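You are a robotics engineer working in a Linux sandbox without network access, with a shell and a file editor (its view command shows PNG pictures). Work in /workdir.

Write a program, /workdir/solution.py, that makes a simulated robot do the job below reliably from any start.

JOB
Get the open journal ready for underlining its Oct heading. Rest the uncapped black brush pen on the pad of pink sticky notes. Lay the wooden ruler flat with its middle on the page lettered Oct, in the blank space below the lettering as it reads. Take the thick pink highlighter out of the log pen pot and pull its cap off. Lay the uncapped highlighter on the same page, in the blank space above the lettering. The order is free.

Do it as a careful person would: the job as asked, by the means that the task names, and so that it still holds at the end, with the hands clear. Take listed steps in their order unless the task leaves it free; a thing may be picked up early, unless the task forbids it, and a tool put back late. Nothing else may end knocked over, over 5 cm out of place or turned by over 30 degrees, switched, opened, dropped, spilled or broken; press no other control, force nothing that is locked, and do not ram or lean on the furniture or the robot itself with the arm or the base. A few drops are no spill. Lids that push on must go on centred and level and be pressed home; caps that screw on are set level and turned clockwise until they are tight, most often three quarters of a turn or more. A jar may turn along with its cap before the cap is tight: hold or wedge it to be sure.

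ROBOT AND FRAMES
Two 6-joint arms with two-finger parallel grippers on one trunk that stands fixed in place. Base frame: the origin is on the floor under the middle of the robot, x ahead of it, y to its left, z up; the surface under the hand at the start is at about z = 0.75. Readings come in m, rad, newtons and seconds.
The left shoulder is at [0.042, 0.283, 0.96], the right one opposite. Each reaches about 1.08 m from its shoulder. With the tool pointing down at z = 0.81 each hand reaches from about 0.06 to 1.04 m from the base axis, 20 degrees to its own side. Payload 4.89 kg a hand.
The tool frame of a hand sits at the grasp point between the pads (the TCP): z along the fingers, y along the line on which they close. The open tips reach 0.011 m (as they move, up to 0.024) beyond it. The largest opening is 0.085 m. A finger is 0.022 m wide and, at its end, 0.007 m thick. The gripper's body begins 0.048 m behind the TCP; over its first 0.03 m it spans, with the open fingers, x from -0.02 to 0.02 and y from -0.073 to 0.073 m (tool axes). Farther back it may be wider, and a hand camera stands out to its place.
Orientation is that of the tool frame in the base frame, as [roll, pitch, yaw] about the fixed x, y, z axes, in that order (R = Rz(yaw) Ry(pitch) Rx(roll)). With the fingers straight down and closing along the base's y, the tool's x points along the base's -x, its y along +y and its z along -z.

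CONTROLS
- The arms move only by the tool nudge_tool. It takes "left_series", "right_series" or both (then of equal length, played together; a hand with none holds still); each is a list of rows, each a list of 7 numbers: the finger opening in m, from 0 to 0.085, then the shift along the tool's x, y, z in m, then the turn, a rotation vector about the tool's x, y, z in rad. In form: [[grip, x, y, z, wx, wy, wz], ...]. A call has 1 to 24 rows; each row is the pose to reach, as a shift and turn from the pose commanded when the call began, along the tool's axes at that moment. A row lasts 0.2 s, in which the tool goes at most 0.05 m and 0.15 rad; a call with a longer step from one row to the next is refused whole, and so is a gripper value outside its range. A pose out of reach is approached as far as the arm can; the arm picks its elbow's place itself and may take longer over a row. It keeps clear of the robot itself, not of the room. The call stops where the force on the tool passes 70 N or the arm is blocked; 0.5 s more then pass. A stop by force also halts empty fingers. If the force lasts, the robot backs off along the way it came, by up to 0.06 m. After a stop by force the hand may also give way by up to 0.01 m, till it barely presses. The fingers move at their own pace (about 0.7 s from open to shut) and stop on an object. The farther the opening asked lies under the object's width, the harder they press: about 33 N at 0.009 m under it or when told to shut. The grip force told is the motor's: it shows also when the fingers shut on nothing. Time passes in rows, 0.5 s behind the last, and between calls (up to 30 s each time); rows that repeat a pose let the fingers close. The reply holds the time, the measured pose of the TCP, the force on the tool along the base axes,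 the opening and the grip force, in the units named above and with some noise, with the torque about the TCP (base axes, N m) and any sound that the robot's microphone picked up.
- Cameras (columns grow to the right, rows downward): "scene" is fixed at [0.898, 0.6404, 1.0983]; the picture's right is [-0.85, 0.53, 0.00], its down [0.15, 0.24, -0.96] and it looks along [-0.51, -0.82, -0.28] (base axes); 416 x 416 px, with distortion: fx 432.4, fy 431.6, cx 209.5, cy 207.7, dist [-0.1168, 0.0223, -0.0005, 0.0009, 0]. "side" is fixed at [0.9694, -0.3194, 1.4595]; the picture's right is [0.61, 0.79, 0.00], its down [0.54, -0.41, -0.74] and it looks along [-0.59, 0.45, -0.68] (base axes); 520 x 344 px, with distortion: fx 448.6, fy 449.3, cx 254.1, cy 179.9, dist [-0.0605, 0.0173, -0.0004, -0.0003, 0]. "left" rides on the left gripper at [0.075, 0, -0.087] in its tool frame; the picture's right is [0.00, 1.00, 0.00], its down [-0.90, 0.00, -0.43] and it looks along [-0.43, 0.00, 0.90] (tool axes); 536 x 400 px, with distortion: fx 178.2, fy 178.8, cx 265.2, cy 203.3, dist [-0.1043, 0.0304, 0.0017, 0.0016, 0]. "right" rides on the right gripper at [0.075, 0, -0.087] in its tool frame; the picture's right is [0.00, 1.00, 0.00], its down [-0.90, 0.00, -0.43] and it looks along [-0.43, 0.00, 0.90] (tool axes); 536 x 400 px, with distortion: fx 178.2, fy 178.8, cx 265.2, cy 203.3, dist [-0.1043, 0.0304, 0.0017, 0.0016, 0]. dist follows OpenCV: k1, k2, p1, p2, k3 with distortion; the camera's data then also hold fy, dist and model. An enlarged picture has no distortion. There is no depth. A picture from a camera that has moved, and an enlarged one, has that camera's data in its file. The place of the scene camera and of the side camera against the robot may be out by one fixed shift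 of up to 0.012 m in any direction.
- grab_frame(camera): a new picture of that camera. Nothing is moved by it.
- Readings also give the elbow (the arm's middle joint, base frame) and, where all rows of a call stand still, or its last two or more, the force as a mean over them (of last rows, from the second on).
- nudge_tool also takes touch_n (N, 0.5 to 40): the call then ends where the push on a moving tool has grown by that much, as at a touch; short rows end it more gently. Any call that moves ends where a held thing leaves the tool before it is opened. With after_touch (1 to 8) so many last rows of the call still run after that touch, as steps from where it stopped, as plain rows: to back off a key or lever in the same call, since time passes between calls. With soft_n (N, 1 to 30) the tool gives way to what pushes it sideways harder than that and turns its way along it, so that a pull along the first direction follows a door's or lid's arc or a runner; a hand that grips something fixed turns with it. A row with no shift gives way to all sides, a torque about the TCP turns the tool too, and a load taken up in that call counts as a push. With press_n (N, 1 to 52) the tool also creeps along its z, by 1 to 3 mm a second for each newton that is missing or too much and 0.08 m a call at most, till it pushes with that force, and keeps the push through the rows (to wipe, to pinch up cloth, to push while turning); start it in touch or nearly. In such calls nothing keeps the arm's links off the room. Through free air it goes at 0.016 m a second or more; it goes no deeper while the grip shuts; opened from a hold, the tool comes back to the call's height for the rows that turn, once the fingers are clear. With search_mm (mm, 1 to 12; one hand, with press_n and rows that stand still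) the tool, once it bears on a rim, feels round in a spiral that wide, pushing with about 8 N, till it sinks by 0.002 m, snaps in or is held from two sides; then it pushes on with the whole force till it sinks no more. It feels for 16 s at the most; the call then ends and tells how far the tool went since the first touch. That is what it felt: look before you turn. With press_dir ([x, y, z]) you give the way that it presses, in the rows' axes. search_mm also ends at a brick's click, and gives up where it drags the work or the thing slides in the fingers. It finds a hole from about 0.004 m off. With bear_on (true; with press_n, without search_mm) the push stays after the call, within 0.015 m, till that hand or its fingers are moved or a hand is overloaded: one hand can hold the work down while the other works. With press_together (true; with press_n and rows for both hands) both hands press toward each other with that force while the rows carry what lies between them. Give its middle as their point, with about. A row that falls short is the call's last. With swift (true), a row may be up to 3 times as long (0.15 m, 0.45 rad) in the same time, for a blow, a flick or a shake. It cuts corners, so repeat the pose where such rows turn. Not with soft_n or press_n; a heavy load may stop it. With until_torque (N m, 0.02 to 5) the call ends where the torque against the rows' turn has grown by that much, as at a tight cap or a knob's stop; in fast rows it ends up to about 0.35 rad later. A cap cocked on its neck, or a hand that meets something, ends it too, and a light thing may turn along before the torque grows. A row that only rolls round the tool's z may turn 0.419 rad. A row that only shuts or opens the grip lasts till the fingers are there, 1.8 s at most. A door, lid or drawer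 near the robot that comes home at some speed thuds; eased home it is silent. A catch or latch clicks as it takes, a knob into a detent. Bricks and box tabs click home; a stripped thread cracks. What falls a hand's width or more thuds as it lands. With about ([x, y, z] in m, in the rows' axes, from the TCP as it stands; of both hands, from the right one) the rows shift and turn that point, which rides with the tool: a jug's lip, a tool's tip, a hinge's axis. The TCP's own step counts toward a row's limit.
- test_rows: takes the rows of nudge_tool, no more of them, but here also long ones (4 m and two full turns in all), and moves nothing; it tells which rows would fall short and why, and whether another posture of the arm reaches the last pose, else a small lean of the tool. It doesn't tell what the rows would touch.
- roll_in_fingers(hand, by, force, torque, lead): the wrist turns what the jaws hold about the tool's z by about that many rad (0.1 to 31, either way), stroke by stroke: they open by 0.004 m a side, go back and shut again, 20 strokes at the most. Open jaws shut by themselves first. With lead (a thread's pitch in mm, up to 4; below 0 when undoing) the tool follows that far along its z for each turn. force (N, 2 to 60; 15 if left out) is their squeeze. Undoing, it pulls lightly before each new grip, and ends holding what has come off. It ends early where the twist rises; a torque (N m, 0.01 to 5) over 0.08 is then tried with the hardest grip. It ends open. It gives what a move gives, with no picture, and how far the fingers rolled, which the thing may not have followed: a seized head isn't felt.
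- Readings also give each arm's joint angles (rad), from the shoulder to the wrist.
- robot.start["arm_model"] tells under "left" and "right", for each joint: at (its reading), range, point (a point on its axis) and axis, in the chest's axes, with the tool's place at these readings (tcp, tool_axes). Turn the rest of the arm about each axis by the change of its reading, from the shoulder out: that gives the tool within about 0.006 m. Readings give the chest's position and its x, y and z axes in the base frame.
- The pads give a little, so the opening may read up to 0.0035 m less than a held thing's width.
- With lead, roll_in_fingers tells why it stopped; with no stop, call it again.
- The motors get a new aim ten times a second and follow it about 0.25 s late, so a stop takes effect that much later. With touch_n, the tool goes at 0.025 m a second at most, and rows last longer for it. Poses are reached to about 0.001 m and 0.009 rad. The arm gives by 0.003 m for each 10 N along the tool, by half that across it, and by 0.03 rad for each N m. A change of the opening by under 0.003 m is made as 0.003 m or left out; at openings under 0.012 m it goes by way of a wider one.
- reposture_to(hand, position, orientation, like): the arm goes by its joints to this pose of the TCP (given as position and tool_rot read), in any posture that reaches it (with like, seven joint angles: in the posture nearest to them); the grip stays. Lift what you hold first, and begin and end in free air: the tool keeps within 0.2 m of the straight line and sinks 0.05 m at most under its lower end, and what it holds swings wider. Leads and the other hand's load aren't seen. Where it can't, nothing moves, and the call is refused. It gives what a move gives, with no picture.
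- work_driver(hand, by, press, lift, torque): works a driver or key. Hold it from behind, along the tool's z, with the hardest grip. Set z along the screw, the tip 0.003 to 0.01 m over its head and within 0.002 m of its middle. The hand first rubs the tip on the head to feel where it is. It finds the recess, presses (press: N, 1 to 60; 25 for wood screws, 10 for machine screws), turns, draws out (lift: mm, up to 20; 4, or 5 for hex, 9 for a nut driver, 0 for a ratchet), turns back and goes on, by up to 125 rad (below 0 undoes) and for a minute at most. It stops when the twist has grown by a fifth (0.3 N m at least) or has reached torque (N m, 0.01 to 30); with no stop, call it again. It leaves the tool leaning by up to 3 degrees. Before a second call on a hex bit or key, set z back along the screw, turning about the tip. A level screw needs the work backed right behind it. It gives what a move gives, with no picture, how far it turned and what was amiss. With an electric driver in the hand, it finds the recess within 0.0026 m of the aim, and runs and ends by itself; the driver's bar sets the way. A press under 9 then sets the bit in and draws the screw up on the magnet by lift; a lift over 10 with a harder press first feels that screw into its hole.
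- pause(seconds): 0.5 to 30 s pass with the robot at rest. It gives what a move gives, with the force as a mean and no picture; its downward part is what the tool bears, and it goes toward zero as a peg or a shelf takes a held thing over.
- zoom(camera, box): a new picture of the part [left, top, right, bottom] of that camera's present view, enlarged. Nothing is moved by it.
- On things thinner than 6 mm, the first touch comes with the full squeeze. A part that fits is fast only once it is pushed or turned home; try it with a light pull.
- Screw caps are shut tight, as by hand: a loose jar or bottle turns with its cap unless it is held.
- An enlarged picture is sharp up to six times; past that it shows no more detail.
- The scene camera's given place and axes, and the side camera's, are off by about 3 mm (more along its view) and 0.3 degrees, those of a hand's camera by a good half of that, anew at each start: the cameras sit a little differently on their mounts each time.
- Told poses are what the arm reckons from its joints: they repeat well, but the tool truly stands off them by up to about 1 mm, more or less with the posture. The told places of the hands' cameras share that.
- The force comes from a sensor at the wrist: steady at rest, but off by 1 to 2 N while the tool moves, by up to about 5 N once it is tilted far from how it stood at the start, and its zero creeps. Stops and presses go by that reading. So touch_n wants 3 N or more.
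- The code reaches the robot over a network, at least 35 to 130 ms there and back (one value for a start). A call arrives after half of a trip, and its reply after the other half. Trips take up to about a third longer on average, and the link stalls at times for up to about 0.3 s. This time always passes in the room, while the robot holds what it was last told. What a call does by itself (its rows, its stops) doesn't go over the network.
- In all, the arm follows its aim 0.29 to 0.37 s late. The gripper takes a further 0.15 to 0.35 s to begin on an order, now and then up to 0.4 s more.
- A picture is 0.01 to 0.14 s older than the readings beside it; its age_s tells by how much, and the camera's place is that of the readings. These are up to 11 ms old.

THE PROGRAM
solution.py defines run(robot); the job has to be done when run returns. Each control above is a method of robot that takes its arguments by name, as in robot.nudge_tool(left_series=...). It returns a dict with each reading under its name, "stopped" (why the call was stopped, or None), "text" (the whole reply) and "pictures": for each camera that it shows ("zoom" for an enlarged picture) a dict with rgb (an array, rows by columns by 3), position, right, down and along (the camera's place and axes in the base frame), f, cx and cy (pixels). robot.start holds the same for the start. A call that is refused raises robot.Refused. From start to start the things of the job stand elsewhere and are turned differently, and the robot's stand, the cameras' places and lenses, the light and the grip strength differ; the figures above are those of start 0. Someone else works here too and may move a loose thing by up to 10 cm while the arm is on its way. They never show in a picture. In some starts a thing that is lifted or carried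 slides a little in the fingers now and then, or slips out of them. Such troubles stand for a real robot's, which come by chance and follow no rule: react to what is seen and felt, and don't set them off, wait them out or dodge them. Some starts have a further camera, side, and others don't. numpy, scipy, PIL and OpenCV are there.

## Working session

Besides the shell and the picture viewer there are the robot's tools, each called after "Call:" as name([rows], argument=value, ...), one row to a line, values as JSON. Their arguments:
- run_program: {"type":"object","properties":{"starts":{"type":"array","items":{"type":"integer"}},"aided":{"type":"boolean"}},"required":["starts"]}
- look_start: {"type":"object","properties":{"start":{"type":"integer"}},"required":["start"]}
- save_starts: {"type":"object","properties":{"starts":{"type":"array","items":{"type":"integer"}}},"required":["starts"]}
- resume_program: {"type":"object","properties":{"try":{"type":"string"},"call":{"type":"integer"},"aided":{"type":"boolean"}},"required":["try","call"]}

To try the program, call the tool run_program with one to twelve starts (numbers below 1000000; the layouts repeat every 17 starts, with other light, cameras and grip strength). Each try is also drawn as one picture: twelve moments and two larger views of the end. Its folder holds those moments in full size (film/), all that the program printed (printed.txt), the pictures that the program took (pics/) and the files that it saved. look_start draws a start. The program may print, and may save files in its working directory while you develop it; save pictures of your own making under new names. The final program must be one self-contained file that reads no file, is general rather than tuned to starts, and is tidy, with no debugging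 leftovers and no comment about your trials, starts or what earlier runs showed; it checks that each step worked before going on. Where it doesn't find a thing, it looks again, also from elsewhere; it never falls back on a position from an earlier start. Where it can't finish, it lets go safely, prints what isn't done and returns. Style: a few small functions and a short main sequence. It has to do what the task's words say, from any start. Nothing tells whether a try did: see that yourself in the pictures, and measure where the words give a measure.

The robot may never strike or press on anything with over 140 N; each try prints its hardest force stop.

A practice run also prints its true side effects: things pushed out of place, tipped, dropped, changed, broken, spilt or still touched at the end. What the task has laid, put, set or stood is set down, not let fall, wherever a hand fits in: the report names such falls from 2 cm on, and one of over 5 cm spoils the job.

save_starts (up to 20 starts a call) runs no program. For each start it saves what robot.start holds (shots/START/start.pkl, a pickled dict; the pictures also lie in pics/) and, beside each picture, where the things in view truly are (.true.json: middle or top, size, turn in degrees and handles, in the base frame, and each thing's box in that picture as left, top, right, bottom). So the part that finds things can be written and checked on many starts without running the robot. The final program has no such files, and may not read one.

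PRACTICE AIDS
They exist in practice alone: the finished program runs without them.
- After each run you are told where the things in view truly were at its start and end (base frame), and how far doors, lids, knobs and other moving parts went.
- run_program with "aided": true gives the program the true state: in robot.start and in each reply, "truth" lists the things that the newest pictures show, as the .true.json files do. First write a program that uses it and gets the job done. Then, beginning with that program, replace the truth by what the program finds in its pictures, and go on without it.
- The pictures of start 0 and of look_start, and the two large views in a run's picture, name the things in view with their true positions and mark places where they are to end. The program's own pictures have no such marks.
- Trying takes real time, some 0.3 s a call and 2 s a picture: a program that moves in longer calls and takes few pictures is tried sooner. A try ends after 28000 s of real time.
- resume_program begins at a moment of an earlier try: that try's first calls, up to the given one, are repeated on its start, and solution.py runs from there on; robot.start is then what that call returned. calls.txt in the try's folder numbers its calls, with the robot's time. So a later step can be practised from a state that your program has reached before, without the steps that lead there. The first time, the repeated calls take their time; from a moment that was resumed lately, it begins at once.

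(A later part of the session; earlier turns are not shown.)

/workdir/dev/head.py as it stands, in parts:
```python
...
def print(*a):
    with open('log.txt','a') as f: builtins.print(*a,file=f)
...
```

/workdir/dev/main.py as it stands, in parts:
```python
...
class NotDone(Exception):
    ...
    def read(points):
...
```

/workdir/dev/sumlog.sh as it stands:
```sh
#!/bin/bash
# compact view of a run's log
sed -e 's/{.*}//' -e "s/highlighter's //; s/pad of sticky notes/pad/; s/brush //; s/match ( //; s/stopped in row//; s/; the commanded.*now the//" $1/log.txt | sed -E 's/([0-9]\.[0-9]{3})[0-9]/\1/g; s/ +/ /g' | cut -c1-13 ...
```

```bash
cd /workdir/dev && cat ev.sh && ls ../runs | tail -15 && wc -l main.py && sed -n 1,400p main.py
```

```text
#!/bin/bash
# notable events of runs
for r in "$@"; do echo "== $r"; /workdir/dev/sumlog.sh /workdir/runs/$r | grep -E "INJECT|STOP|RAISED|Trace|thud|TEXT|(pick|set_down|draw_from_pot|pull_apart|uncap).*False|find_cap.*(up|aside)|headed|tip_cap|take_cap" | cut -c1-120; done
021_start24
021_start25
022_start24
022_start25
022_start26
022_start27
023_start102
023_start103
023_start104
023_start105
023_start106
023_start107
023_start108
023_start109
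023_start110
802 main.py
"""Gets the journal ready: pen on the pink pad, ruler below Oct, uncapped highlighter above it.

Everything is found with the hand cameras. Two kinds of vector are used throughout:
  spot: [x, y, heading] of a thing that lies on the desk
  pose: [x, y, z, lean about x, lean about y, yaw] of a hand; no lean means fingers down
"""
from collections import namedtuple

import cv2
import numpy as np
from numpy.linalg import norm
from scipy import ndimage
from scipy.optimize import minimize
from scipy.spatial.transform import Rotation

DESK = 0.75
PAGE = DESK + 0.007
PAD_TOP = DESK + 0.010
POT_RIM = DESK + 0.064

# Heights of the TCP.
CARRY = DESK + 0.056
HOVER = DESK + 0.12
TRAVEL = DESK + 0.21
LOOK = DESK + 0.32

HANDS = ("left", "right")
PARK = {"left": [0.42, 0.45, LOOK, 0, 0, 0], "right": [0.42, -0.45, LOOK, 0, 0, 0]}
CAMERA_BEHIND = 0.075
FARTHEST_LOOK = 0.8
MOST_ROWS = 20
UNSEEN = 0.3  # what a colour map reads outside the picture and behind the fingers
NARROW = np.ones((25, 25))  # pixels; a pen or a stroke of ink is narrower
DESK_TONE = (0.27, -0.64)  # log of red and of blue against green, in white light
QUARTER = np.pi / 2

# From the middle of the open journal, as it reads: (up the page, to the left).
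BELOW_LETTERING = (-0.063, -0.07)
ABOVE_LETTERING = (0.073, -0.07)
CAP_TO_BARREL = 0.065  # from the top of the cap to the middle of the barrel
BARREL_DEPTH = 0.014  # from the left hand's TCP to the barrel in its fingers


class NotDone(Exception):
    """A step could not be finished."""


# ---------------------------------------------------------------- geometry

def distance(one, other):
    return norm(one[:2] - other[:2])


def offset(spot, ahead, left=0.0, turn=0.0):
    """The spot that lies so far ahead and to the left of another."""
    c, s = np.cos(spot[2]), np.sin(spot[2])
    return np.array([spot[0] + c * ahead - s * left, spot[1] + s * ahead + c * left, spot[2] + turn])


def relative(spot, origin):
    """How far spot lies ahead and to the left of origin, and how far it is turned from it."""
    return offset([0, 0, -origin[2]], *(spot[:2] - origin[:2]), spot[2])


def facing(spot, heading):
    """The spot, turned end for end if that brings it nearer to the heading."""
    return np.r_[spot[:2], heading + (spot[2] - heading + QUARTER) % np.pi - QUARTER]


def within(spot, goal, along, across, turn=np.pi):
    return all(abs(relative(facing(spot, goal[2]), goal)) < [along, across, turn])


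def over(spot, z):
    return np.array([spot[0], spot[1], z, 0, 0, spot[2]])


def shifted(pose, shift):
    return pose + np.r_[shift, 0, 0, 0]


def tool_axes(pose):
    """The tool's x, y and z in the base frame, as rows."""
    turn = Rotation.from_rotvec([pose[3], pose[4], 0]) * Rotation.from_euler("z", pose[5])
    return (turn.as_matrix() * [-1, 1, -1]).T


def backed(pose, by):
    """The pose, drawn back along the fingers."""
    return shifted(pose, -by * tool_axes(pose)[2])


def lean_along(up):
    """The lean that tips the vertical onto a direction."""
    across = np.array([-up[1], up[0]])
    return across * np.arctan2(norm(across), up[2]) / max(norm(across), 1e-9)


def tip_reach(opening):
    """How far the fingertips stand beyond the TCP."""
    return np.interp(opening, [0.016, 0.025, 0.034, 0.046, 0.06, 0.085],
                     [0.024, 0.0238, 0.0231, 0.0216, 0.0188, 0.011])


def grid(centre, reach, step):
    """Points around a centre, as far as reach along both axes or along each."""
    ticks = [c + np.arange(-r, r + step / 2, step) for c, r in zip(centre, np.broadcast_to(reach, 2))]
    return np.stack(np.meshgrid(*ticks, indexing="ij"), -1)


def level(z):
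    """The horizontal plane at z, as a map from xy to points."""
    return lambda xy: np.insert(xy, 2, z, axis=-1)


# ---------------------------------------------------------------- colours, each as a map from 0 to 1

def ramp(value, zero, one):
    return np.clip((value - zero) / (one - zero), 0, 1)


def cast_and_tones(rgb):
    """The colour cast that shows on the desk, the log brightness, and log red and blue against green."""
    r, g, b = cv2.split(np.log(cv2.GaussianBlur(rgb.astype(np.float32), (0, 0), 0.7) + 4))
    desk = (r - b > 0.6) & (r > 4.2) & (r < 5.5)
    seen = np.median([(r - g)[desk], (b - g)[desk]], axis=1) if desk.mean() > 0.02 else DESK_TONE
    return np.subtract(seen, DESK_TONE).tolist(), r, r - g, b - g


def tones(rgb, shares=(0.8, 0.5)):
    """Brightness, red and blue, less the shares of the desk's cast that paler things have too."""
    cast, bright, red, blue = cast_and_tones(rgb)
    return bright, red - shares[0] * cast[0], blue - shares[1] * cast[1]


def pink(rgb):
    _, red, blue = tones(rgb)
    return ramp(red + blue, 0.05, 0.3) * ramp(red - blue, -0.1, -0.02)


def deep_pink(rgb):
    _, red, blue = tones(rgb)
    return ramp(red + blue, 0.1, 0.6) * ramp(blue, -0.12, 0.0) * pink(rgb)


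def pale_pink(rgb):
    """Pink, with the narrow parts next to it that the light bleaches."""
    bright, red, blue = tones(rgb)
    pale = ramp(blue, -0.3, -0.1) * ramp(red - blue, -0.2, -0.08)
    bleached = cv2.morphologyEx(pale, cv2.MORPH_TOPHAT, NARROW, iterations=2) * ramp(bright, 5.0, 5.3)
    return np.maximum(pink(rgb), np.minimum(0.9 * bleached, 4 * cv2.dilate(pink(rgb), NARROW)))


def black(rgb):
    bright = tones(rgb)[0]
    around = cv2.morphologyEx(bright, cv2.MORPH_CLOSE, NARROW, borderValue=0)
    return ramp(around - bright, 0.3, 0.8)


def black_not_shadow(rgb):
    return black(rgb) * ramp(tones(rgb)[2], -0.45, -0.25)


def black_with_label(rgb):
    """Narrow and colourless, or black on paper; shadows keep the colour of what they fall on."""
    bright, red, blue = tones(rgb)
    plain = ramp(blue, -0.5, -0.28) * ramp(abs(red), 0.33, 0.22) * ramp(red + blue, 0.38, 0.25)
    body = plain * ramp(cv2.morphologyEx(bright, cv2.MORPH_CLOSE, NARROW, borderValue=0) - bright, 0.45, 0.9)
    label = np.minimum(cv2.morphologyEx(plain, cv2.MORPH_TOPHAT, NARROW), cv2.dilate(body, NARROW, iterations=3))
    return np.maximum(body, 0.8 * label)


def white(rgb):
    bright, red, blue = tones(rgb)
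    return ramp(blue, -0.35, -0.12) * ramp(red, 0.25, 0.12) * ramp(bright, 4.3, 4.7)


def pale_wood(rgb):
    _, red, blue = tones(rgb, (1, 1))
    wood = ramp(blue - DESK_TONE[1], 0.02, 0.28) * ramp(red - blue, 0.2, 0.45) * (1 - black(rgb)) * (1 - pink(rgb))
    return cv2.morphologyEx(wood, cv2.MORPH_OPEN, np.ones((5, 5)))


def bare_desk(rgb):
    blue = cv2.blur(tones(rgb, (1, 1))[2], (3, 3))
    return ramp(abs(blue - DESK_TONE[1]), 0.25, 0.15) * (1 - black(rgb))


def ink(rgb):
    darkest = cv2.blur(rgb.min(axis=2), (2, 2))
    return ramp(cv2.morphologyEx(darkest, cv2.MORPH_BLACKHAT, NARROW) / 255, 0.08, 0.3)


# length and width of the outline, the height it is seen at, and the contrast it needs
Thing = namedtuple("Thing", "name colour length width z contrast")
JOURNAL = Thing("journal", white, 0.284, 0.212, PAGE + 0.002, 0.4)
PAD = Thing("pad of sticky notes", pink, 0.076, 0.076, PAD_TOP, 0.55)
PEN = Thing("brush pen", black_with_label, 0.14, 0.011, DESK + 0.011, 0.38)
RULER = Thing("ruler", pale_wood, 0.312, 0.034, DESK + 0.005, 0.38)
MARKER = Thing("highlighter", pale_pink, 0.118, 0.016, DESK + 0.012, 0.5)
CAP = Thing("highlighter's cap", pale_pink, 0.032, 0.017, DESK + 0.009, 0.7)
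CAP_TOP = Thing("top of the cap", pale_pink, 0.016, 0.016, DESK + 0.032, 0.55)


# ---------------------------------------------------------------- reading pictures

def reader(picture, colour):
    """A function that tells how much of the colour the picture shows at points in the room."""
    values = colour(picture["rgb"])
    k1, k2, p1, p2, k3 = picture.get("dist", np.zeros(5))

    def read(points):
        ray = points - picture["position"]
        depth = np.maximum(ray @ picture["along"], 1e-3)
        x, y = ray @ picture["right"] / depth, ray @ picture["down"] / depth
        r = x * x + y * y
        u = picture["f"] * (x * k + 2 * p1 * x * y + p2 * (r + 2 * x * x))
        v = picture.get("fy", picture["f"]) * (y * k + p1 * (r + 2 * y * y) + 2 * p2 * x * y)
        seen = ndimage.map_coordinates(values, [v + picture["cy"], u + picture["cx"]], order=1, cval=UNSEEN)
        clear_of_fingers = y < np.where(abs(x) < 0.1, 0.55, 0.05)
        return np.where(clear_of_fingers, seen, UNSEEN)

    return read


def outline(length, width):
    """Points in and around the two halves of a rectangle's edge, and weights that sum a half to its contrast."""
    points, weights = [], []
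    for depth in np.array([-1, -0.6, -0.25, 0.25, 0.6, 1]) * min(0.008, 0.45 * width):
        points += [(t * length, width / 2 - depth) for t in np.linspace(-0.47, 0.47, 36)]
        points += [(end * (length / 2 - depth), t * width) for end in (-1, 1) for t in np.linspace(0.03, 0.35, 6)]
        weights += [np.sign(depth)] * 48
    return np.array([points, np.negative(points)]), 2 * np.array(weights) / len(weights)


def agreed(one, other):
    """The contrast of an outline: mainly that of its weaker half, so a single edge counts little."""
    return (one + other) / 2 - 0.4 * abs(one - other)


def turned(points, angle):
    c, s = np.cos(angle), np.sin(angle)
    return points @ [[c, s], [-s, c]]


def climb(score, guess, steps):
    """The best score near a guess, and where it is."""
    simplex = np.vstack([guess, guess + np.diag(steps)])
    best = minimize(lambda v: -score(v), guess, method="Nelder-Mead", options={"initial_simplex": simplex})
    return -best.fun, best.x


def match(picture, thing, centre, reach, plane=None):
    """The contrast and spot of the best fit of a thing's outline within reach of centre."""
    step = 0.003
    plane = plane or level(thing.z)
    read = reader(picture, thing.colour)
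    points, weights = outline(thing.length, thing.width)
    rim = int(norm(points, axis=2).max() / step) + 2
    places = grid(centre, np.add(reach, rim * step), step)
    view = read(plane(places)).astype(np.float32)
    fits = []
    for heading in np.linspace(-QUARTER, QUARTER, 12 + int(300 * thing.length), endpoint=False):
        kernel = np.zeros((2 * rim + 1, 2 * rim + 1), np.float32)
        np.add.at(kernel, tuple(np.rint(turned(points[0], heading).T / step).astype(int) + rim), weights)
        scores = agreed(cv2.filter2D(view, -1, kernel), cv2.filter2D(view, -1, cv2.flip(kernel, -1)))
        _, peak, _, (column, row) = cv2.minMaxLoc(scores[rim:-rim, rim:-rim])
        fits.append((peak, *places[row + rim, column + rim], heading))
    return climb(lambda spot: agreed(*read(plane(spot[:2] + turned(points, spot[2]))) @ weights),
                 np.array(max(fits)[1:]), [0.002, 0.002, 0.003 / thing.length])


def colour_at(picture, colour, spot, length, width, z):
    """The mean of a colour over a level rectangle."""
    patch = turned(grid((0, 0), 0.5, 0.025) * [length, width], spot[2]) + spot[:2]
    return reader(picture, colour)(level(z)(patch)).mean()


def raised_pink(pictures, centre, reach):
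    """The middles of the steep bodies above the pot's rim that are pink in both pictures, largest first."""
    places = grid(centre, reach, 0.004)
    cells = np.array([level(z)(places) for z in np.arange(POT_RIM + 0.006, POT_RIM + 0.07, 0.004)])
    filled = np.all([reader(picture, deep_pink)(cells) > 0.6 for picture in pictures], axis=0)
    labels, count = ndimage.label(ndimage.binary_dilation(filled, iterations=2))
    bodies = [cells[filled & (labels == n + 1)] for n in range(count)]
    return [body.mean(axis=0) for body in sorted(bodies, key=len, reverse=True)
            if len(body) > 40 and np.ptp(body[:, 2]) > max(0.025, *0.75 * np.ptp(body[:, :2], axis=0))]


def match_upright(pictures, middle):
    """The contrast, and the top and lean, of the highlighter's upper part seen from two sides."""
    reads = [reader(picture, deep_pink) for picture in pictures]
    downward = np.linspace(0.004, 0.066, 24)[:, None, None]
    outward = np.array([-3.5, -2, -0.8, 0.8, 2, 3.5])[:, None] / 1000
    weights = -np.sign(outward[:, 0]) / 3

    def score(rod):
        top, down = rod[:3], tool_axes(np.r_[rod, 0])[2]
        total = 0
        for picture, read in zip(pictures, reads):
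            side = np.cross(down, top - picture["position"])
            side /= norm(side)
            far = np.cross(side, down)
            for edge in (side, -side):
                total += 0.4 * read(top + downward * down + (0.0083 + outward) * edge).mean(axis=0) @ weights
            total += 0.2 * read(top + 0.0075 * far + outward * (far - down) * 0.7) @ weights
        return total / len(pictures)

    rods = [np.r_[middle - rise * tool_axes(np.r_[middle, lean, 0])[2], lean]
            for lean in grid((0, 0), 0.7, 0.1).reshape(-1, 2) for rise in (0.022, 0.032)]
    rod = max(rods, key=score)
    for _ in range(2):
        contrast, rod = climb(score, rod, [0.003, 0.003, 0.004, 0.06, 0.06])
    return contrast, rod


# ---------------------------------------------------------------- the robot

class Rig:
    """The two arms and their cameras, and where each thing was last known to be."""

    def __init__(self, robot):
        self.robot = robot
        self.state = robot.start
        self.opening = dict.fromkeys(HANDS, 0.085)
        self.last = {}
        self.views = []
        self.reading = None

    def pose(self, hand):
        axes = Rotation.from_euler("xyz", self.state[f"{hand}_tool_rot"]).as_matrix().T
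        lean = lean_along(-axes[2])
        ahead = Rotation.from_rotvec([*lean, 0]).inv().apply(-axes[0])
        return np.r_[self.state[f"{hand}_position"], lean, np.arctan2(ahead[1], ahead[0])]

    def spot(self, hand):
        return self.pose(hand)[[0, 1, 5]]

    def width(self, hand):
        return self.state[f"{hand}_gripper_width"]

    def holds(self, hand):
        return self.width(hand) > self.opening[hand] + 0.005

    def row(self, hand, pose):
        now = self.pose(hand)
        turn = Rotation.from_matrix(tool_axes(now) @ tool_axes(pose).T).as_rotvec()
        return np.r_[self.opening[hand], tool_axes(now) @ (pose - now)[:3], turn].tolist()

    def move(self, goals, step=0.04, **options):
        """Straight to the poses, by step per row; False if the move was stopped or fell short."""
        while True:
            gaps = np.array([goal - self.pose(hand) for hand, goal in goals.items()])
            turns = norm(gaps[:, 3:5], axis=1) + abs(gaps[:, 5])
            count = int(max(norm(gaps[:, :3], axis=1).max(), turns.max() / 3) / step) + 1
            paths = {hand: np.linspace(self.pose(hand), goal, count + 1)[1:MOST_ROWS + 1]
                     for hand, goal in goals.items()}
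            rows = {f"{hand}_series": [self.row(hand, pose) for pose in path] for hand, path in paths.items()}
            self.state = self.robot.nudge_tool(**rows, **options)
            short = max(norm((path[-1] - self.pose(hand))[:3]) for hand, path in paths.items())
            if self.state["stopped"] or short > 0.012:
                return False
            if count <= MOST_ROWS:
                return True

    def to_height(self, hand, z, step=0.02, **options):
        pose = self.pose(hand)
        return self.move({hand: shifted(pose, [0, 0, z - pose[2]])}, step, **options)

    def lower(self, hand, z):
        """Gently down to z or to a touch; an early touch is felt for a second time."""
        for _ in range(2):
            self.to_height(hand, z, 0.003, touch_n=3.5)
            if self.pose(hand)[2] < z + 0.012:
                return

    def grip(self, hand, opening):
        self.opening[hand] = max(opening, 0.0)
        self.state = self.robot.nudge_tool(**{f"{hand}_series": [[self.opening[hand]] + [0.0] * 6]})

    def travel(self, goals, opening=0.06):
        """Empty hands go to their poses, or park, above all that is on the desk; False if out of reach."""
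        goals = {hand: np.array(goals.get(hand, PARK[hand]), float) for hand in HANDS}
        for hand in HANDS:
            if self.pose(hand)[2] < TRAVEL - 0.01:
                self.to_height(hand, TRAVEL, 0.03)
        self.opening = dict.fromkeys(HANDS, opening)
        high = {hand: shifted(goal, [0, 0, max(TRAVEL - goal[2], 0)]) for hand, goal in goals.items()}
        low = {hand: goal for hand, goal in goals.items() if goal[2] < TRAVEL}
        arrived = self.move(high) and (not low or self.move(low, 0.02))
        if self.state["stopped"]:
            raise NotDone("an arm was stopped on its way")
        return arrived

    def picture(self, hand):
        return self.robot.grab_frame(camera=hand)["pictures"][hand]

    def look_down(self, place, z=LOOK):
        """An enlarged picture from straight above a place."""
```

```bash
cd /workdir/dev && sed -n 400,900p main.py
```

```text
        """An enlarged picture from straight above a place."""
        hand = "left" if place[1] > 0 else "right"
        self.travel({hand: [min(place[0] + CAMERA_BEHIND, FARTHEST_LOOK), place[1], z, 0, 0, 0]})
        lens = self.robot.start["pictures"][hand]
        box = np.array([-0.82, -1.12, 0.82, 0.08]) * lens["f"] + [lens["cx"], lens["cy"]] * 2
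        return self.robot.zoom(camera=hand, box=[max(int(edge), 0) for edge in box])["pictures"]["zoom"]

    def look_from_both_sides(self, x, y, z, apart):
        self.travel({"left": [x, y + apart / 2, z, 0, 0, 0], "right": [x, y - apart / 2, z, 0, 0, 0]})
        return [self.picture(hand) for hand in HANDS]

    def surveys(self):
        """Pairs of pictures of the whole desk: the last ones, then new ones from other places."""
        if self.views:
            yield self.views
        for y, z in ((0.0, LOOK + 0.05), (0.12, LOOK), (-0.12, LOOK)):
            self.views = [self.look_from_both_sides(x, y, z, 0.4) for x in (0.45, 0.74)]
            yield self.views


# ---------------------------------------------------------------- finding things

def guesses(rig, thing):
    """Places worth a close look: where the thing was last, then its best fits over the desk."""
    if thing in rig.last:
        yield rig.last[thing]
    for views in rig.surveys():
        fits = [match(picture, thing, (0.56, picture["position"][1]), (0.29, 0.25))
                for pair in views for picture in pair]
        for contrast, spot in sorted(fits, key=lambda fit: -fit[0]):
            if contrast > 0.6 * thing.contrast:
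                yield spot


def find(rig, thing, farthest=np.inf):
    """The spot of a lying thing, measured from straight above, at most so far from where it was."""
    for guess in guesses(rig, thing):
        for _ in range(2):
            contrast, spot = match(rig.look_down(guess), thing, guess, 0.12)
            if contrast < 0.7 * thing.contrast or distance(spot, rig.last.get(thing, spot)) > farthest:
                break
            if contrast > thing.contrast and distance(spot, guess) < 0.03:
                rig.last[thing] = spot
                return spot
            guess = spot
    raise NotDone(f"the {thing.name} was not found")


def find_space(rig, space):
    """The spot of a blank space on the Oct page, headed along the lettering.

    Oct is on the right-hand page, the only one that is blank at its top and foot; that tells
    which way up the journal reads.
    """
    middle = offset(find(rig, JOURNAL), 0, turn=QUARTER)
    if rig.reading is None:
        picture = rig.look_down(middle, TRAVEL + 0.03)
        rig.reading = min((middle[2], middle[2] + np.pi), key=lambda up: sum(
            colour_at(picture, ink, offset(facing(middle, up), *blank), 0.04, 0.11, PAGE)
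            for blank in (BELOW_LETTERING, ABOVE_LETTERING)))
    return offset(facing(middle, rig.reading), *space, turn=-QUARTER)


def measure_upright(rig, guess):
    """The top and lean of the highlighter, from close by on both sides of a guess, or None."""
    for _ in range(2):
        pair = rig.look_from_both_sides(min(guess[0], FARTHEST_LOOK), guess[1], DESK + 0.27, 0.3)
        bodies = raised_pink(pair, guess, 0.15)
        if not bodies:
            break
        contrast, rod = match_upright(pair, bodies[0])
        if contrast > 0.4 and distance(bodies[0], guess) < 0.015:
            return rod
        guess = bodies[0]
    return None


def find_in_pot(rig):
    """The top and lean of the highlighter where it stands in the pot, or None."""
    for views in rig.surveys():
        for guess in (body for pair in views[::-1] for body in raised_pink(pair, (0.55, 0), 0.42)):
            rod = measure_upright(rig, guess)
            if rod is not None:
                return rod
    return None


def find_free_spot(rig):
    """A place in front of the robot with bare desk all round it."""
    centre = np.array([0.47, 0.03])
    places = grid(centre, 0.3, 0.003)
    bare = reader(rig.look_down(centre), bare_desk)(level(DESK)(places)) > 0.5
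    room = np.minimum(ndimage.distance_transform_edt(ndimage.median_filter(bare, 3)) * 0.003, 0.125)
    gaps = abs(places - centre)
    merit = np.where((gaps < [0.11, 0.15]).all(axis=2), room - 0.1 * norm(gaps, axis=2), -1)
    return np.r_[places.reshape(-1, 2)[merit.argmax()], -QUARTER]


def headed_to_rim(rig, spot, ahead):
    """The spot, headed to the end where the cap's dark rim shows so far from the middle."""
    picture = rig.look_down(spot, HOVER + 0.03)
    return max((spot, offset(spot, 0, turn=np.pi)), key=lambda end: max(
        colour_at(picture, black_not_shadow, offset(end, ahead + slide), 0.002, 0.013, MARKER.z + 0.003)
        for slide in np.linspace(-0.007, 0.007, 15)))


def find_cap(rig):
    """The cap's spot, and whether its open end points "down", "up" or "aside"."""
    for lost in (False, True):
        place = find(rig, CAP, farthest=0.21) if lost else rig.last[CAP]
        for _ in range(2):
            picture = rig.look_down(place, TRAVEL)
            standing, place = match(picture, CAP_TOP, place, 0.04)
        if standing > max(CAP_TOP.contrast, 1.25 * match(picture, CAP, place, 0.02)[0]):
            hollow = colour_at(picture, black, place, 0.008, 0.008, CAP_TOP.z) > 0.4
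            return np.r_[place[:2], QUARTER], "up" if hollow else "down"
    return rig.last[CAP], "aside"


# ---------------------------------------------------------------- handling things

def pinch(rig, hand, thing):
    """Closes the fingers along the surface that they touch; True if they hold the thing.

    The tips grow longer as they close, so the hand rises before it squeezes: clear of the
    surface, except for the ruler, whose thin edges are only caught by tips that bear on it.
    """
    growth = tip_reach(thing.width) - tip_reach(rig.opening[hand])
    rig.grip(hand, thing.width + 0.004)
    rig.to_height(hand, rig.pose(hand)[2] + growth + (-0.0018 if thing is RULER else 0.001))
    rig.grip(hand, thing.width - 0.011)
    return abs(rig.width(hand) - thing.width) < 0.005


def pick(rig, hand, thing, spot, along):
    """Grips a lying thing from above, so far along from its middle; False if it has moved or was missed."""
    opening = thing.width + 0.018
    above = over(offset(spot, along), HOVER + 0.03)
    if not (rig.travel({hand: above}, opening) and rig.to_height(hand, CARRY, 0.005, touch_n=5)):
        return False
    contrast, seen = match(rig.picture(hand), thing, spot, 0.03)
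    _, aside, turn = relative(facing(seen, spot[2]), spot)
    if contrast < 0.25 * thing.contrast or abs(aside) > 0.01 or abs(turn) > 0.15:
        return False
    rig.move({hand: over(offset(spot, along, 0.6 * aside), CARRY)})
    rig.lower(hand, DESK + tip_reach(opening) - 0.008)
    if pinch(rig, hand, thing):
        return True
    rig.grip(hand, opening)
    return False


def carry(rig, hand, thing, poses):
    """Takes what the hand holds through the poses; False as soon as it is lost."""
    for pose in poses:
        if not rig.holds(hand):
            break
        arrived = rig.move({hand: pose}, 0.02)
        rig.last[thing] = rig.spot(hand)
        if rig.holds(hand) and not arrived:
            raise NotDone(f"the {thing.name} could not be carried to its place")
    return rig.holds(hand)


def set_down(rig, hand, surface):
    """Lowers what the hand holds and lets it settle between the fingers; False if it fell."""
    width = rig.width(hand)
    rig.lower(hand, surface + tip_reach(width) + 0.001)
    held = rig.holds(hand)
    rig.grip(hand, width + 0.004)
    rig.grip(hand, width + 0.018)
    rig.to_height(hand, max(HOVER, rig.pose(hand)[2]), 0.012)
    return held


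def deliver(rig, hand, thing, way, surface, along=0.0, height=CARRY):
    """Carries a thing through the spots of a way and lays it at the last; False on a slip."""
    poses = [rig.pose(hand)]
    for spot in way:
        poses.append(over(offset(facing(spot, np.clip(poses[-1][5], -0.9, 0.9)), along), height))
    return carry(rig, hand, thing, poses[1:]) and set_down(rig, hand, surface)


def transfer(rig, thing, spot, way, surface, along=0.0, height=CARRY):
    """Picks up a lying thing and delivers it; False on a miss or slip."""
    hand = "left" if spot[1] + way[-1][1] > 0 else "right"
    return (pick(rig, hand, thing, facing(spot, 0), along)
            and deliver(rig, hand, thing, [spot, *way], surface, along, height))


def grip_places(count, shift):
    """Where along a thing to grip in each attempt: mostly its middle, at times beside it."""
    return np.resize([0, 0, shift, -shift], count)


def draw_from_pot(rig, rod):
    """The right hand takes the highlighter by its cap and draws it out along its length."""
    pose = np.r_[rod, facing([0, 0, np.arctan2(-rod[3], rod[4])], 0)[2]]
    down = tool_axes(pose)[2]
    if not rig.travel({"right": backed(pose, 0.06)}, 0.045):
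        return False
    rig.last[MARKER] = rig.spot("right")
    body = rod[:3] + np.linspace(0.01, 0.06, 20)[:, None] * down
    if reader(rig.picture("right"), deep_pink)(body).mean() < 0.55:
        return False
    if not rig.move({"right": pose}, 0.005, touch_n=4):
        return False
    rig.grip("right", 0)
    return carry(rig, "right", MARKER, [shifted(pose, 0.075 * down / down[2])])


def take_from_pot(rig, rod, free):
    """The right hand brings the capped highlighter from the pot to the free spot."""
    return draw_from_pot(rig, rod) and carry(rig, "right", MARKER, [over([*free[:2], 0], TRAVEL - 0.02)])


def take_from_desk(rig, spot, free):
    """The left hand brings the capped highlighter from where it fell to the free spot, cap to the right."""
    spot = headed_to_rim(rig, spot, 0.031)
    grasp = facing(spot, 0)
    goal = offset(free, 0, turn=np.pi * (np.cos(grasp[2] - spot[2]) < 0))
    return pick(rig, "left", MARKER, grasp, 0) and carry(
        rig, "left", MARKER, [over(rig.spot("left"), HOVER), over(goal, HOVER)])


def take_barrel(rig, left):
    """The left hand grips the barrel that sticks out of the right, as it sees it lie."""
    x, y, z = tool_axes(left)
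    barrel = MARKER._replace(colour=pink, length=0.124)
    contrast, seen = match(rig.picture("left"), barrel, (0, 0), 0.025,
                           lambda xy: left[:3] + BARREL_DEPTH * z + xy @ [-x, y])
    ahead, aside, turn = offset(facing(seen, 0), barrel.length / 2 - CAP_TO_BARREL)
    if contrast > 0.4 * MARKER.contrast and abs(turn) < 0.6:
        left = left + np.r_[aside * y - ahead * x, 0, 0, turn]
    rig.move({"left": backed(left, 0.04)}, 0.02)
    rig.move({"left": left}, 0.005, touch_n=5)
    rig.grip("left", 0)


def take_cap(rig, right):
    """The right hand grips the cap that sticks out of the left."""
    rig.move({"right": backed(right, 0.04)}, 0.02)
    rig.move({"right": right}, 0.005, touch_n=5)
    rig.grip("right", 0)


def pull_apart(rig):
    """The right hand pulls along the barrel; True if the cap came off."""
    right, barrel = rig.pose("right"), tool_axes(rig.pose("left"))[0]
    rig.move({"right": shifted(right, -0.055 * barrel * np.sign(barrel @ tool_axes(right)[2]))}, 0.004)
    return all(map(rig.holds, HANDS)) or "pop" in str(rig.state.get("heard"))


def uncap(rig, free):
    """The hands meet in a V over the free spot and pull; True if the cap came off.

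    Either hand may bring the highlighter: the right one along the cap, or the left across the barrel.
    """
    middle = [free[0], free[1], DESK + 0.07]
    yaw = rig.pose("left")[5] if rig.holds("left") else -QUARTER
    meeting = {"left": backed(np.r_[middle, -QUARTER / 2, 0, yaw], BARREL_DEPTH),
               "right": backed(np.r_[middle, QUARTER / 2, 0, 0], CAP_TO_BARREL)}
    for _ in range(4):
        bringer, taker, take = ("left", "right", take_cap) if rig.holds("left") else ("right", "left", take_barrel)
        rig.grip(taker, 0.055)
        rig.move({taker: backed(meeting[taker], 0.09)})
        if not carry(rig, bringer, MARKER, [meeting[bringer]]):
            return False
        take(rig, meeting[taker])
        if all(map(rig.holds, HANDS)) and pull_apart(rig):
            rig.last[CAP] = rig.spot("right")
            return True
    raise NotDone("the highlighter's cap does not come off")


def way_up_the_page(start, goal):
    """The barrel goes end first: if it fell sideways onto an edge, it would roll off the desk."""
    return [np.r_[start[:2], goal[2] + QUARTER], offset(goal, 0, turn=QUARTER), goal]


def put_parts_down(rig, goal, free):
    """The left hand lays the barrel at goal, the right stands the cap at free; True if the barrel was laid."""
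    laid = deliver(rig, "left", MARKER, way_up_the_page((free + goal) / 2, goal), PAGE)
    rig.to_height("left", TRAVEL)
    rig.move({"left": np.array(PARK["left"])})
    if carry(rig, "right", CAP, [over([*free[:2], 0], CARRY)]):
        set_down(rig, "right", DESK)
    return laid


def tip_cap(rig, spot, standing):
    """A leaning hand turns the cap a quarter, so that the side it is headed to comes to face down."""
    hand = "left" if spot[1] > 0 else "right"
    yaw = facing(spot, 0)[2]
    lean = QUARTER / 2 - 0.085 * np.cos(yaw - spot[2])  # the hand leans less to its camera's side
    aside = np.array([np.sin(spot[2]), -np.cos(spot[2])])
    heights = (0.036, 0.03) if standing else (0.03, 0.036)
    before, after = (backed(np.r_[spot[:2], DESK + height, angle * aside, yaw], 0.02)
                     for height, angle in zip(heights, (lean, lean - QUARTER)))
    if not rig.travel({hand: shifted(before, [0, 0, 0.06])}, 0.036):
        raise NotDone("the cap is out of reach")
    rig.lower(hand, before[2] - 0.028)
    rig.to_height(hand, rig.pose(hand)[2] + 0.001)
    rig.grip(hand, 0)
    if carry(rig, hand, CAP, [before, after]):
        rig.lower(hand, after[2] - 0.028)
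        rig.grip(hand, 0.022)
    rig.grip(hand, 0.04)


# ---------------------------------------------------------------- the steps
# Each step looks first, acts until it sees its result, and tells whether it had to act.

def rest_pen(rig):
    fell = False
    for attempt, along in enumerate(grip_places(10, 0.05)):
        pad, pen = find(rig, PAD), find(rig, PEN)
        if within(pen, pad, 0.02, 0.02) and not fell:
            return attempt > 0
        # The pen is longer than the pad, so it is laid with its side to the ruler.
        ruler = rig.last[RULER] if RULER in rig.last else find(rig, RULER)
        gap = min((offset(ruler, t * RULER.length)[:2] - pad[:2] for t in np.linspace(-0.5, 0.5, 30)), key=norm)
        goal = np.r_[pad[:2], np.arctan2(gap[1], gap[0]) + QUARTER if norm(gap) < 0.13 else pen[2]]
        fell = not transfer(rig, PEN, pen, [np.r_[pad[:2], pen[2]], goal], PAD_TOP, along)
    raise NotDone("the pen does not stay on the pad")


def lay_ruler(rig):
    fell = False
    for attempt, along in enumerate(grip_places(20, 0.07)):
        # Toward the page's outer edge, the ruler weighs less on the arched page opposite.
        goal = offset(find_space(rig, BELOW_LETTERING), 0.028)
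        ruler = find(rig, RULER)
        if within(ruler, goal, 0.018, 0.014, 0.15) and not fell:
            return attempt > 0
        # It crosses the journal's edge aslant: right beside that edge, it could not be gripped.
        aslant = offset(goal, 0, turn=-0.45)
        fell = not transfer(rig, RULER, ruler, [np.r_[ruler[:2], aslant[2]], aslant, goal], PAGE + 0.001, along)
    raise NotDone("the ruler does not stay below the lettering")


def fetch_and_uncap(rig, goal):
    """Takes the capped highlighter from the pot, or from where it fell, and lays it uncapped at goal."""
    rod = find_in_pot(rig)
    spot = find(rig, MARKER) if rod is None else None
    free = find_free_spot(rig)
    taken = take_from_desk(rig, spot, free) if rod is None else take_from_pot(rig, rod, free)
    return taken and uncap(rig, free) and put_parts_down(rig, goal, free)


def lay_highlighter(rig):
    fell = False
    for attempt, along in enumerate(grip_places(12, 0.02)):
        goal = find_space(rig, ABOVE_LETTERING)
        if CAP not in rig.last:
            fell = not fetch_and_uncap(rig, goal)
            continue
        spot = find(rig, MARKER)
        if within(spot, goal, 0.018, 0.016, 0.3) and not fell:
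            return attempt > 0
        clear_of_pot = offset(goal, 0, min(relative(spot, goal)[1], -0.1))
        fell = not transfer(rig, MARKER, spot, way_up_the_page(clear_of_pot, goal), PAGE, along, CARRY + 0.01)
    raise NotDone("the highlighter does not lie uncapped above the lettering")


def stand_cap(rig):
    if CAP not in rig.last:
        return False
    for attempt in range(10):
        spot, open_end = find_cap(rig)
        if open_end == "down":
            return attempt > 0
        if attempt == 0:
            free = find_free_spot(rig)
        if open_end == "up":
            tip_cap(rig, spot, standing=True)
        elif within(spot, free, 0.05, 0.04, 0.5):
            tip_cap(rig, headed_to_rim(rig, spot, 0.014), standing=False)
        else:
            transfer(rig, CAP, spot, [free], DESK)
    raise NotDone("the cap does not stand upright")


def let_go(rig):
    for hand in HANDS:
        if rig.holds(hand):
            set_down(rig, hand, DESK)


def run(robot):
    rig = Rig(robot)
    for _ in range(4):
        acted, problems = False, []
        for step in (rest_pen, lay_ruler, lay_highlighter, stand_cap):
            try:
                acted |= step(rig)
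            except (NotDone, robot.Refused) as problem:
                problems.append(f"{step.__name__}: {problem}")
                let_go(rig)
        if not acted and not problems:
            break
    rig.travel({})
    print("Not done: " + "; ".join(problems) if problems else "Done.")
```

```bash
cd /workdir/dev && ./ev.sh 023_start102 023_start103 023_start104 023_start105 023_start106 023_start107 023_start108 023_start109 023_start110; ls ../runs/023_start103; awk 'length>120' main.py | wc -l; python3 - <<'E'
import ast,re
src=open('main.py').read()
t=ast.parse(src)
names=[]
for n in t.body:
    if isinstance(n,(ast.FunctionDef,ast.ClassDef)):
        names.append(n.name)
        if isinstance(n,ast.ClassDef):
            names+= [m.name for m in n.body if isinstance(m,ast.FunctionDef)]
    elif isinstance(n,ast.Assign):
        names+=[x.id for x in n.targets if isinstance(x,ast.Name)]
for n in names:
    c=len(re.findall(r'\b'+n+r'\b',src))
    if c<2: print('unused',n)
E
```

```text
== 023_start102
== 023_start103
 74.0 #043 pick ( left ruler [0.414 0.268 0.278] 0.000) -> False 
 110.2 #063 STOP 6 (left hand): the held thing left the tool [0.646, 0.057, 0.806] [0.420, -0.45, 1.070]
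== 023_start104
== 023_start105
== 023_start106
== 023_start107
 99.8 #052 STOP 7 (left hand): the held thing left the tool [0.585, 0.107, 0.805] [0.420, -0.450, 1.070]
== 023_start108
== 023_start109
 82.2 #043 pick ( left ruler [0.401 0.125 1.168] 0.000) -> False 
== 023_start110
calls.txt
film
film.png
log.txt
moves.txt
pics
printed.txt
solution.py
0
unused __init__
unused run
```

View /workdir/runs/023_start103/film.png

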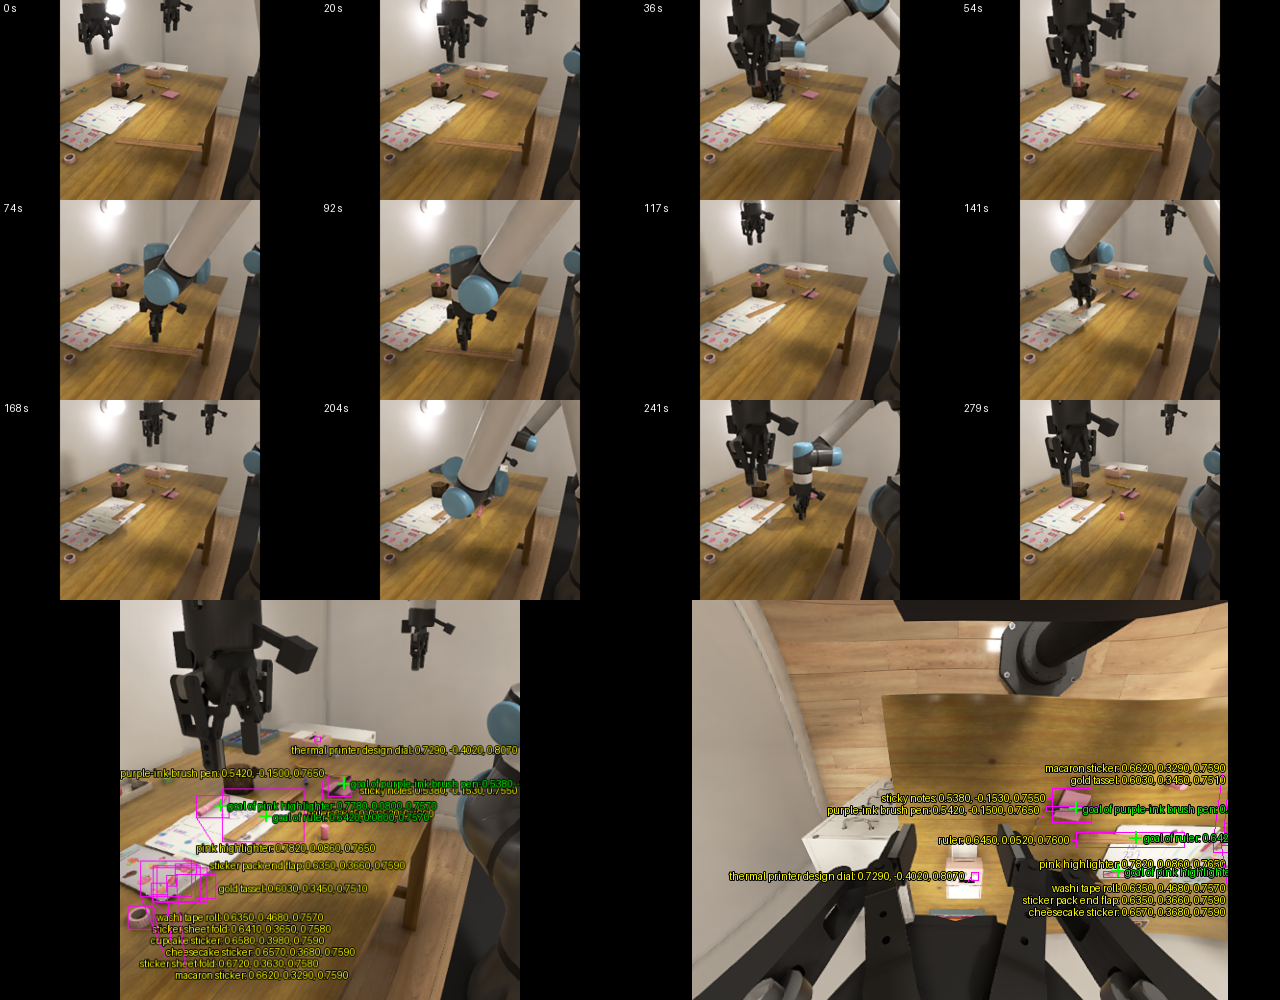

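```bash
cd /workdir && cp dev/main.py dev/main_v4.py && cp dev/main.py solution.py && python3 -c "import ast;ast.parse(open('solution.py').read())" && grep -nE "open\(|truth|print\(" solution.py; head -c 1500 runs/023_start103/calls.txt
```

```text
802:    print("Not done: " + "; ".join(problems) if problems else "Done.")
1 1.9 s nudge_tool
2 1.9 s grab_frame
3 2.0 s grab_frame
4 5.1 s nudge_tool
5 5.1 s grab_frame
6 5.2 s grab_frame
7 9.7 s nudge_tool
8 9.7 s zoom
9 12.8 s nudge_tool
10 12.9 s zoom
11 20.2 s nudge_tool
12 20.2 s zoom
13 24.3 s nudge_tool
14 25.5 s nudge_tool
15 30.0 s nudge_tool
16 30.1 s grab_frame
17 31.1 s nudge_tool
18 34.3 s nudge_tool
19 35.5 s nudge_tool
20 36.4 s nudge_tool
21 37.6 s nudge_tool
22 38.7 s nudge_tool
23 41.6 s nudge_tool
24 42.4 s nudge_tool
25 44.7 s nudge_tool
26 45.9 s nudge_tool
27 47.2 s nudge_tool
28 49.4 s nudge_tool
29 50.9 s nudge_tool
30 54.3 s nudge_tool
31 54.4 s zoom
32 55.3 s nudge_tool
33 55.4 s zoom
34 61.8 s nudge_tool
35 61.9 s zoom
36 63.6 s nudge_tool
37 63.7 s zoom
38 66.2 s nudge_tool
39 66.2 s zoom
40 68.2 s nudge_tool
41 69.5 s nudge_tool
42 74.0 s nudge_tool
43 74.0 s grab_frame
44 76.3 s nudge_tool
45 79.1 s nudge_tool
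46 79.2 s zoom
47 82.1 s nudge_tool
48 82.2 s zoom
49 83.8 s nudge_tool
50 83.9 s zoom
51 86.0 s nudge_tool
52 87.3 s nudge_tool
53 91.7 s nudge_tool
54 91.8 s grab_frame
55 93.1 s nudge_tool
56 96.5 s nudge_tool
57 97.8 s nudge_tool
58 98.6 s nudge_tool
59 99.9 s nudge_tool
60 100.9 s nudge_tool
61 104.4 s nudge_tool
62 108.6 s nudge_tool
63 110.2 s nudge_tool
64 112.0 s nudge_tool
65 115.2 s nudge_tool
66 115.3 s zoom
67 117.1 s nudge_tool
68 117.2 s zoom
69 120.6 s nudge_tool
70 122.1 s nudge_tool
71 126.5 s nudge_tool
72 126.6 s grab_frame
73 128.0 s nudge_tool
74 131.0 s nudge_tool
75 132.0 s nudge_tool
76 1
```

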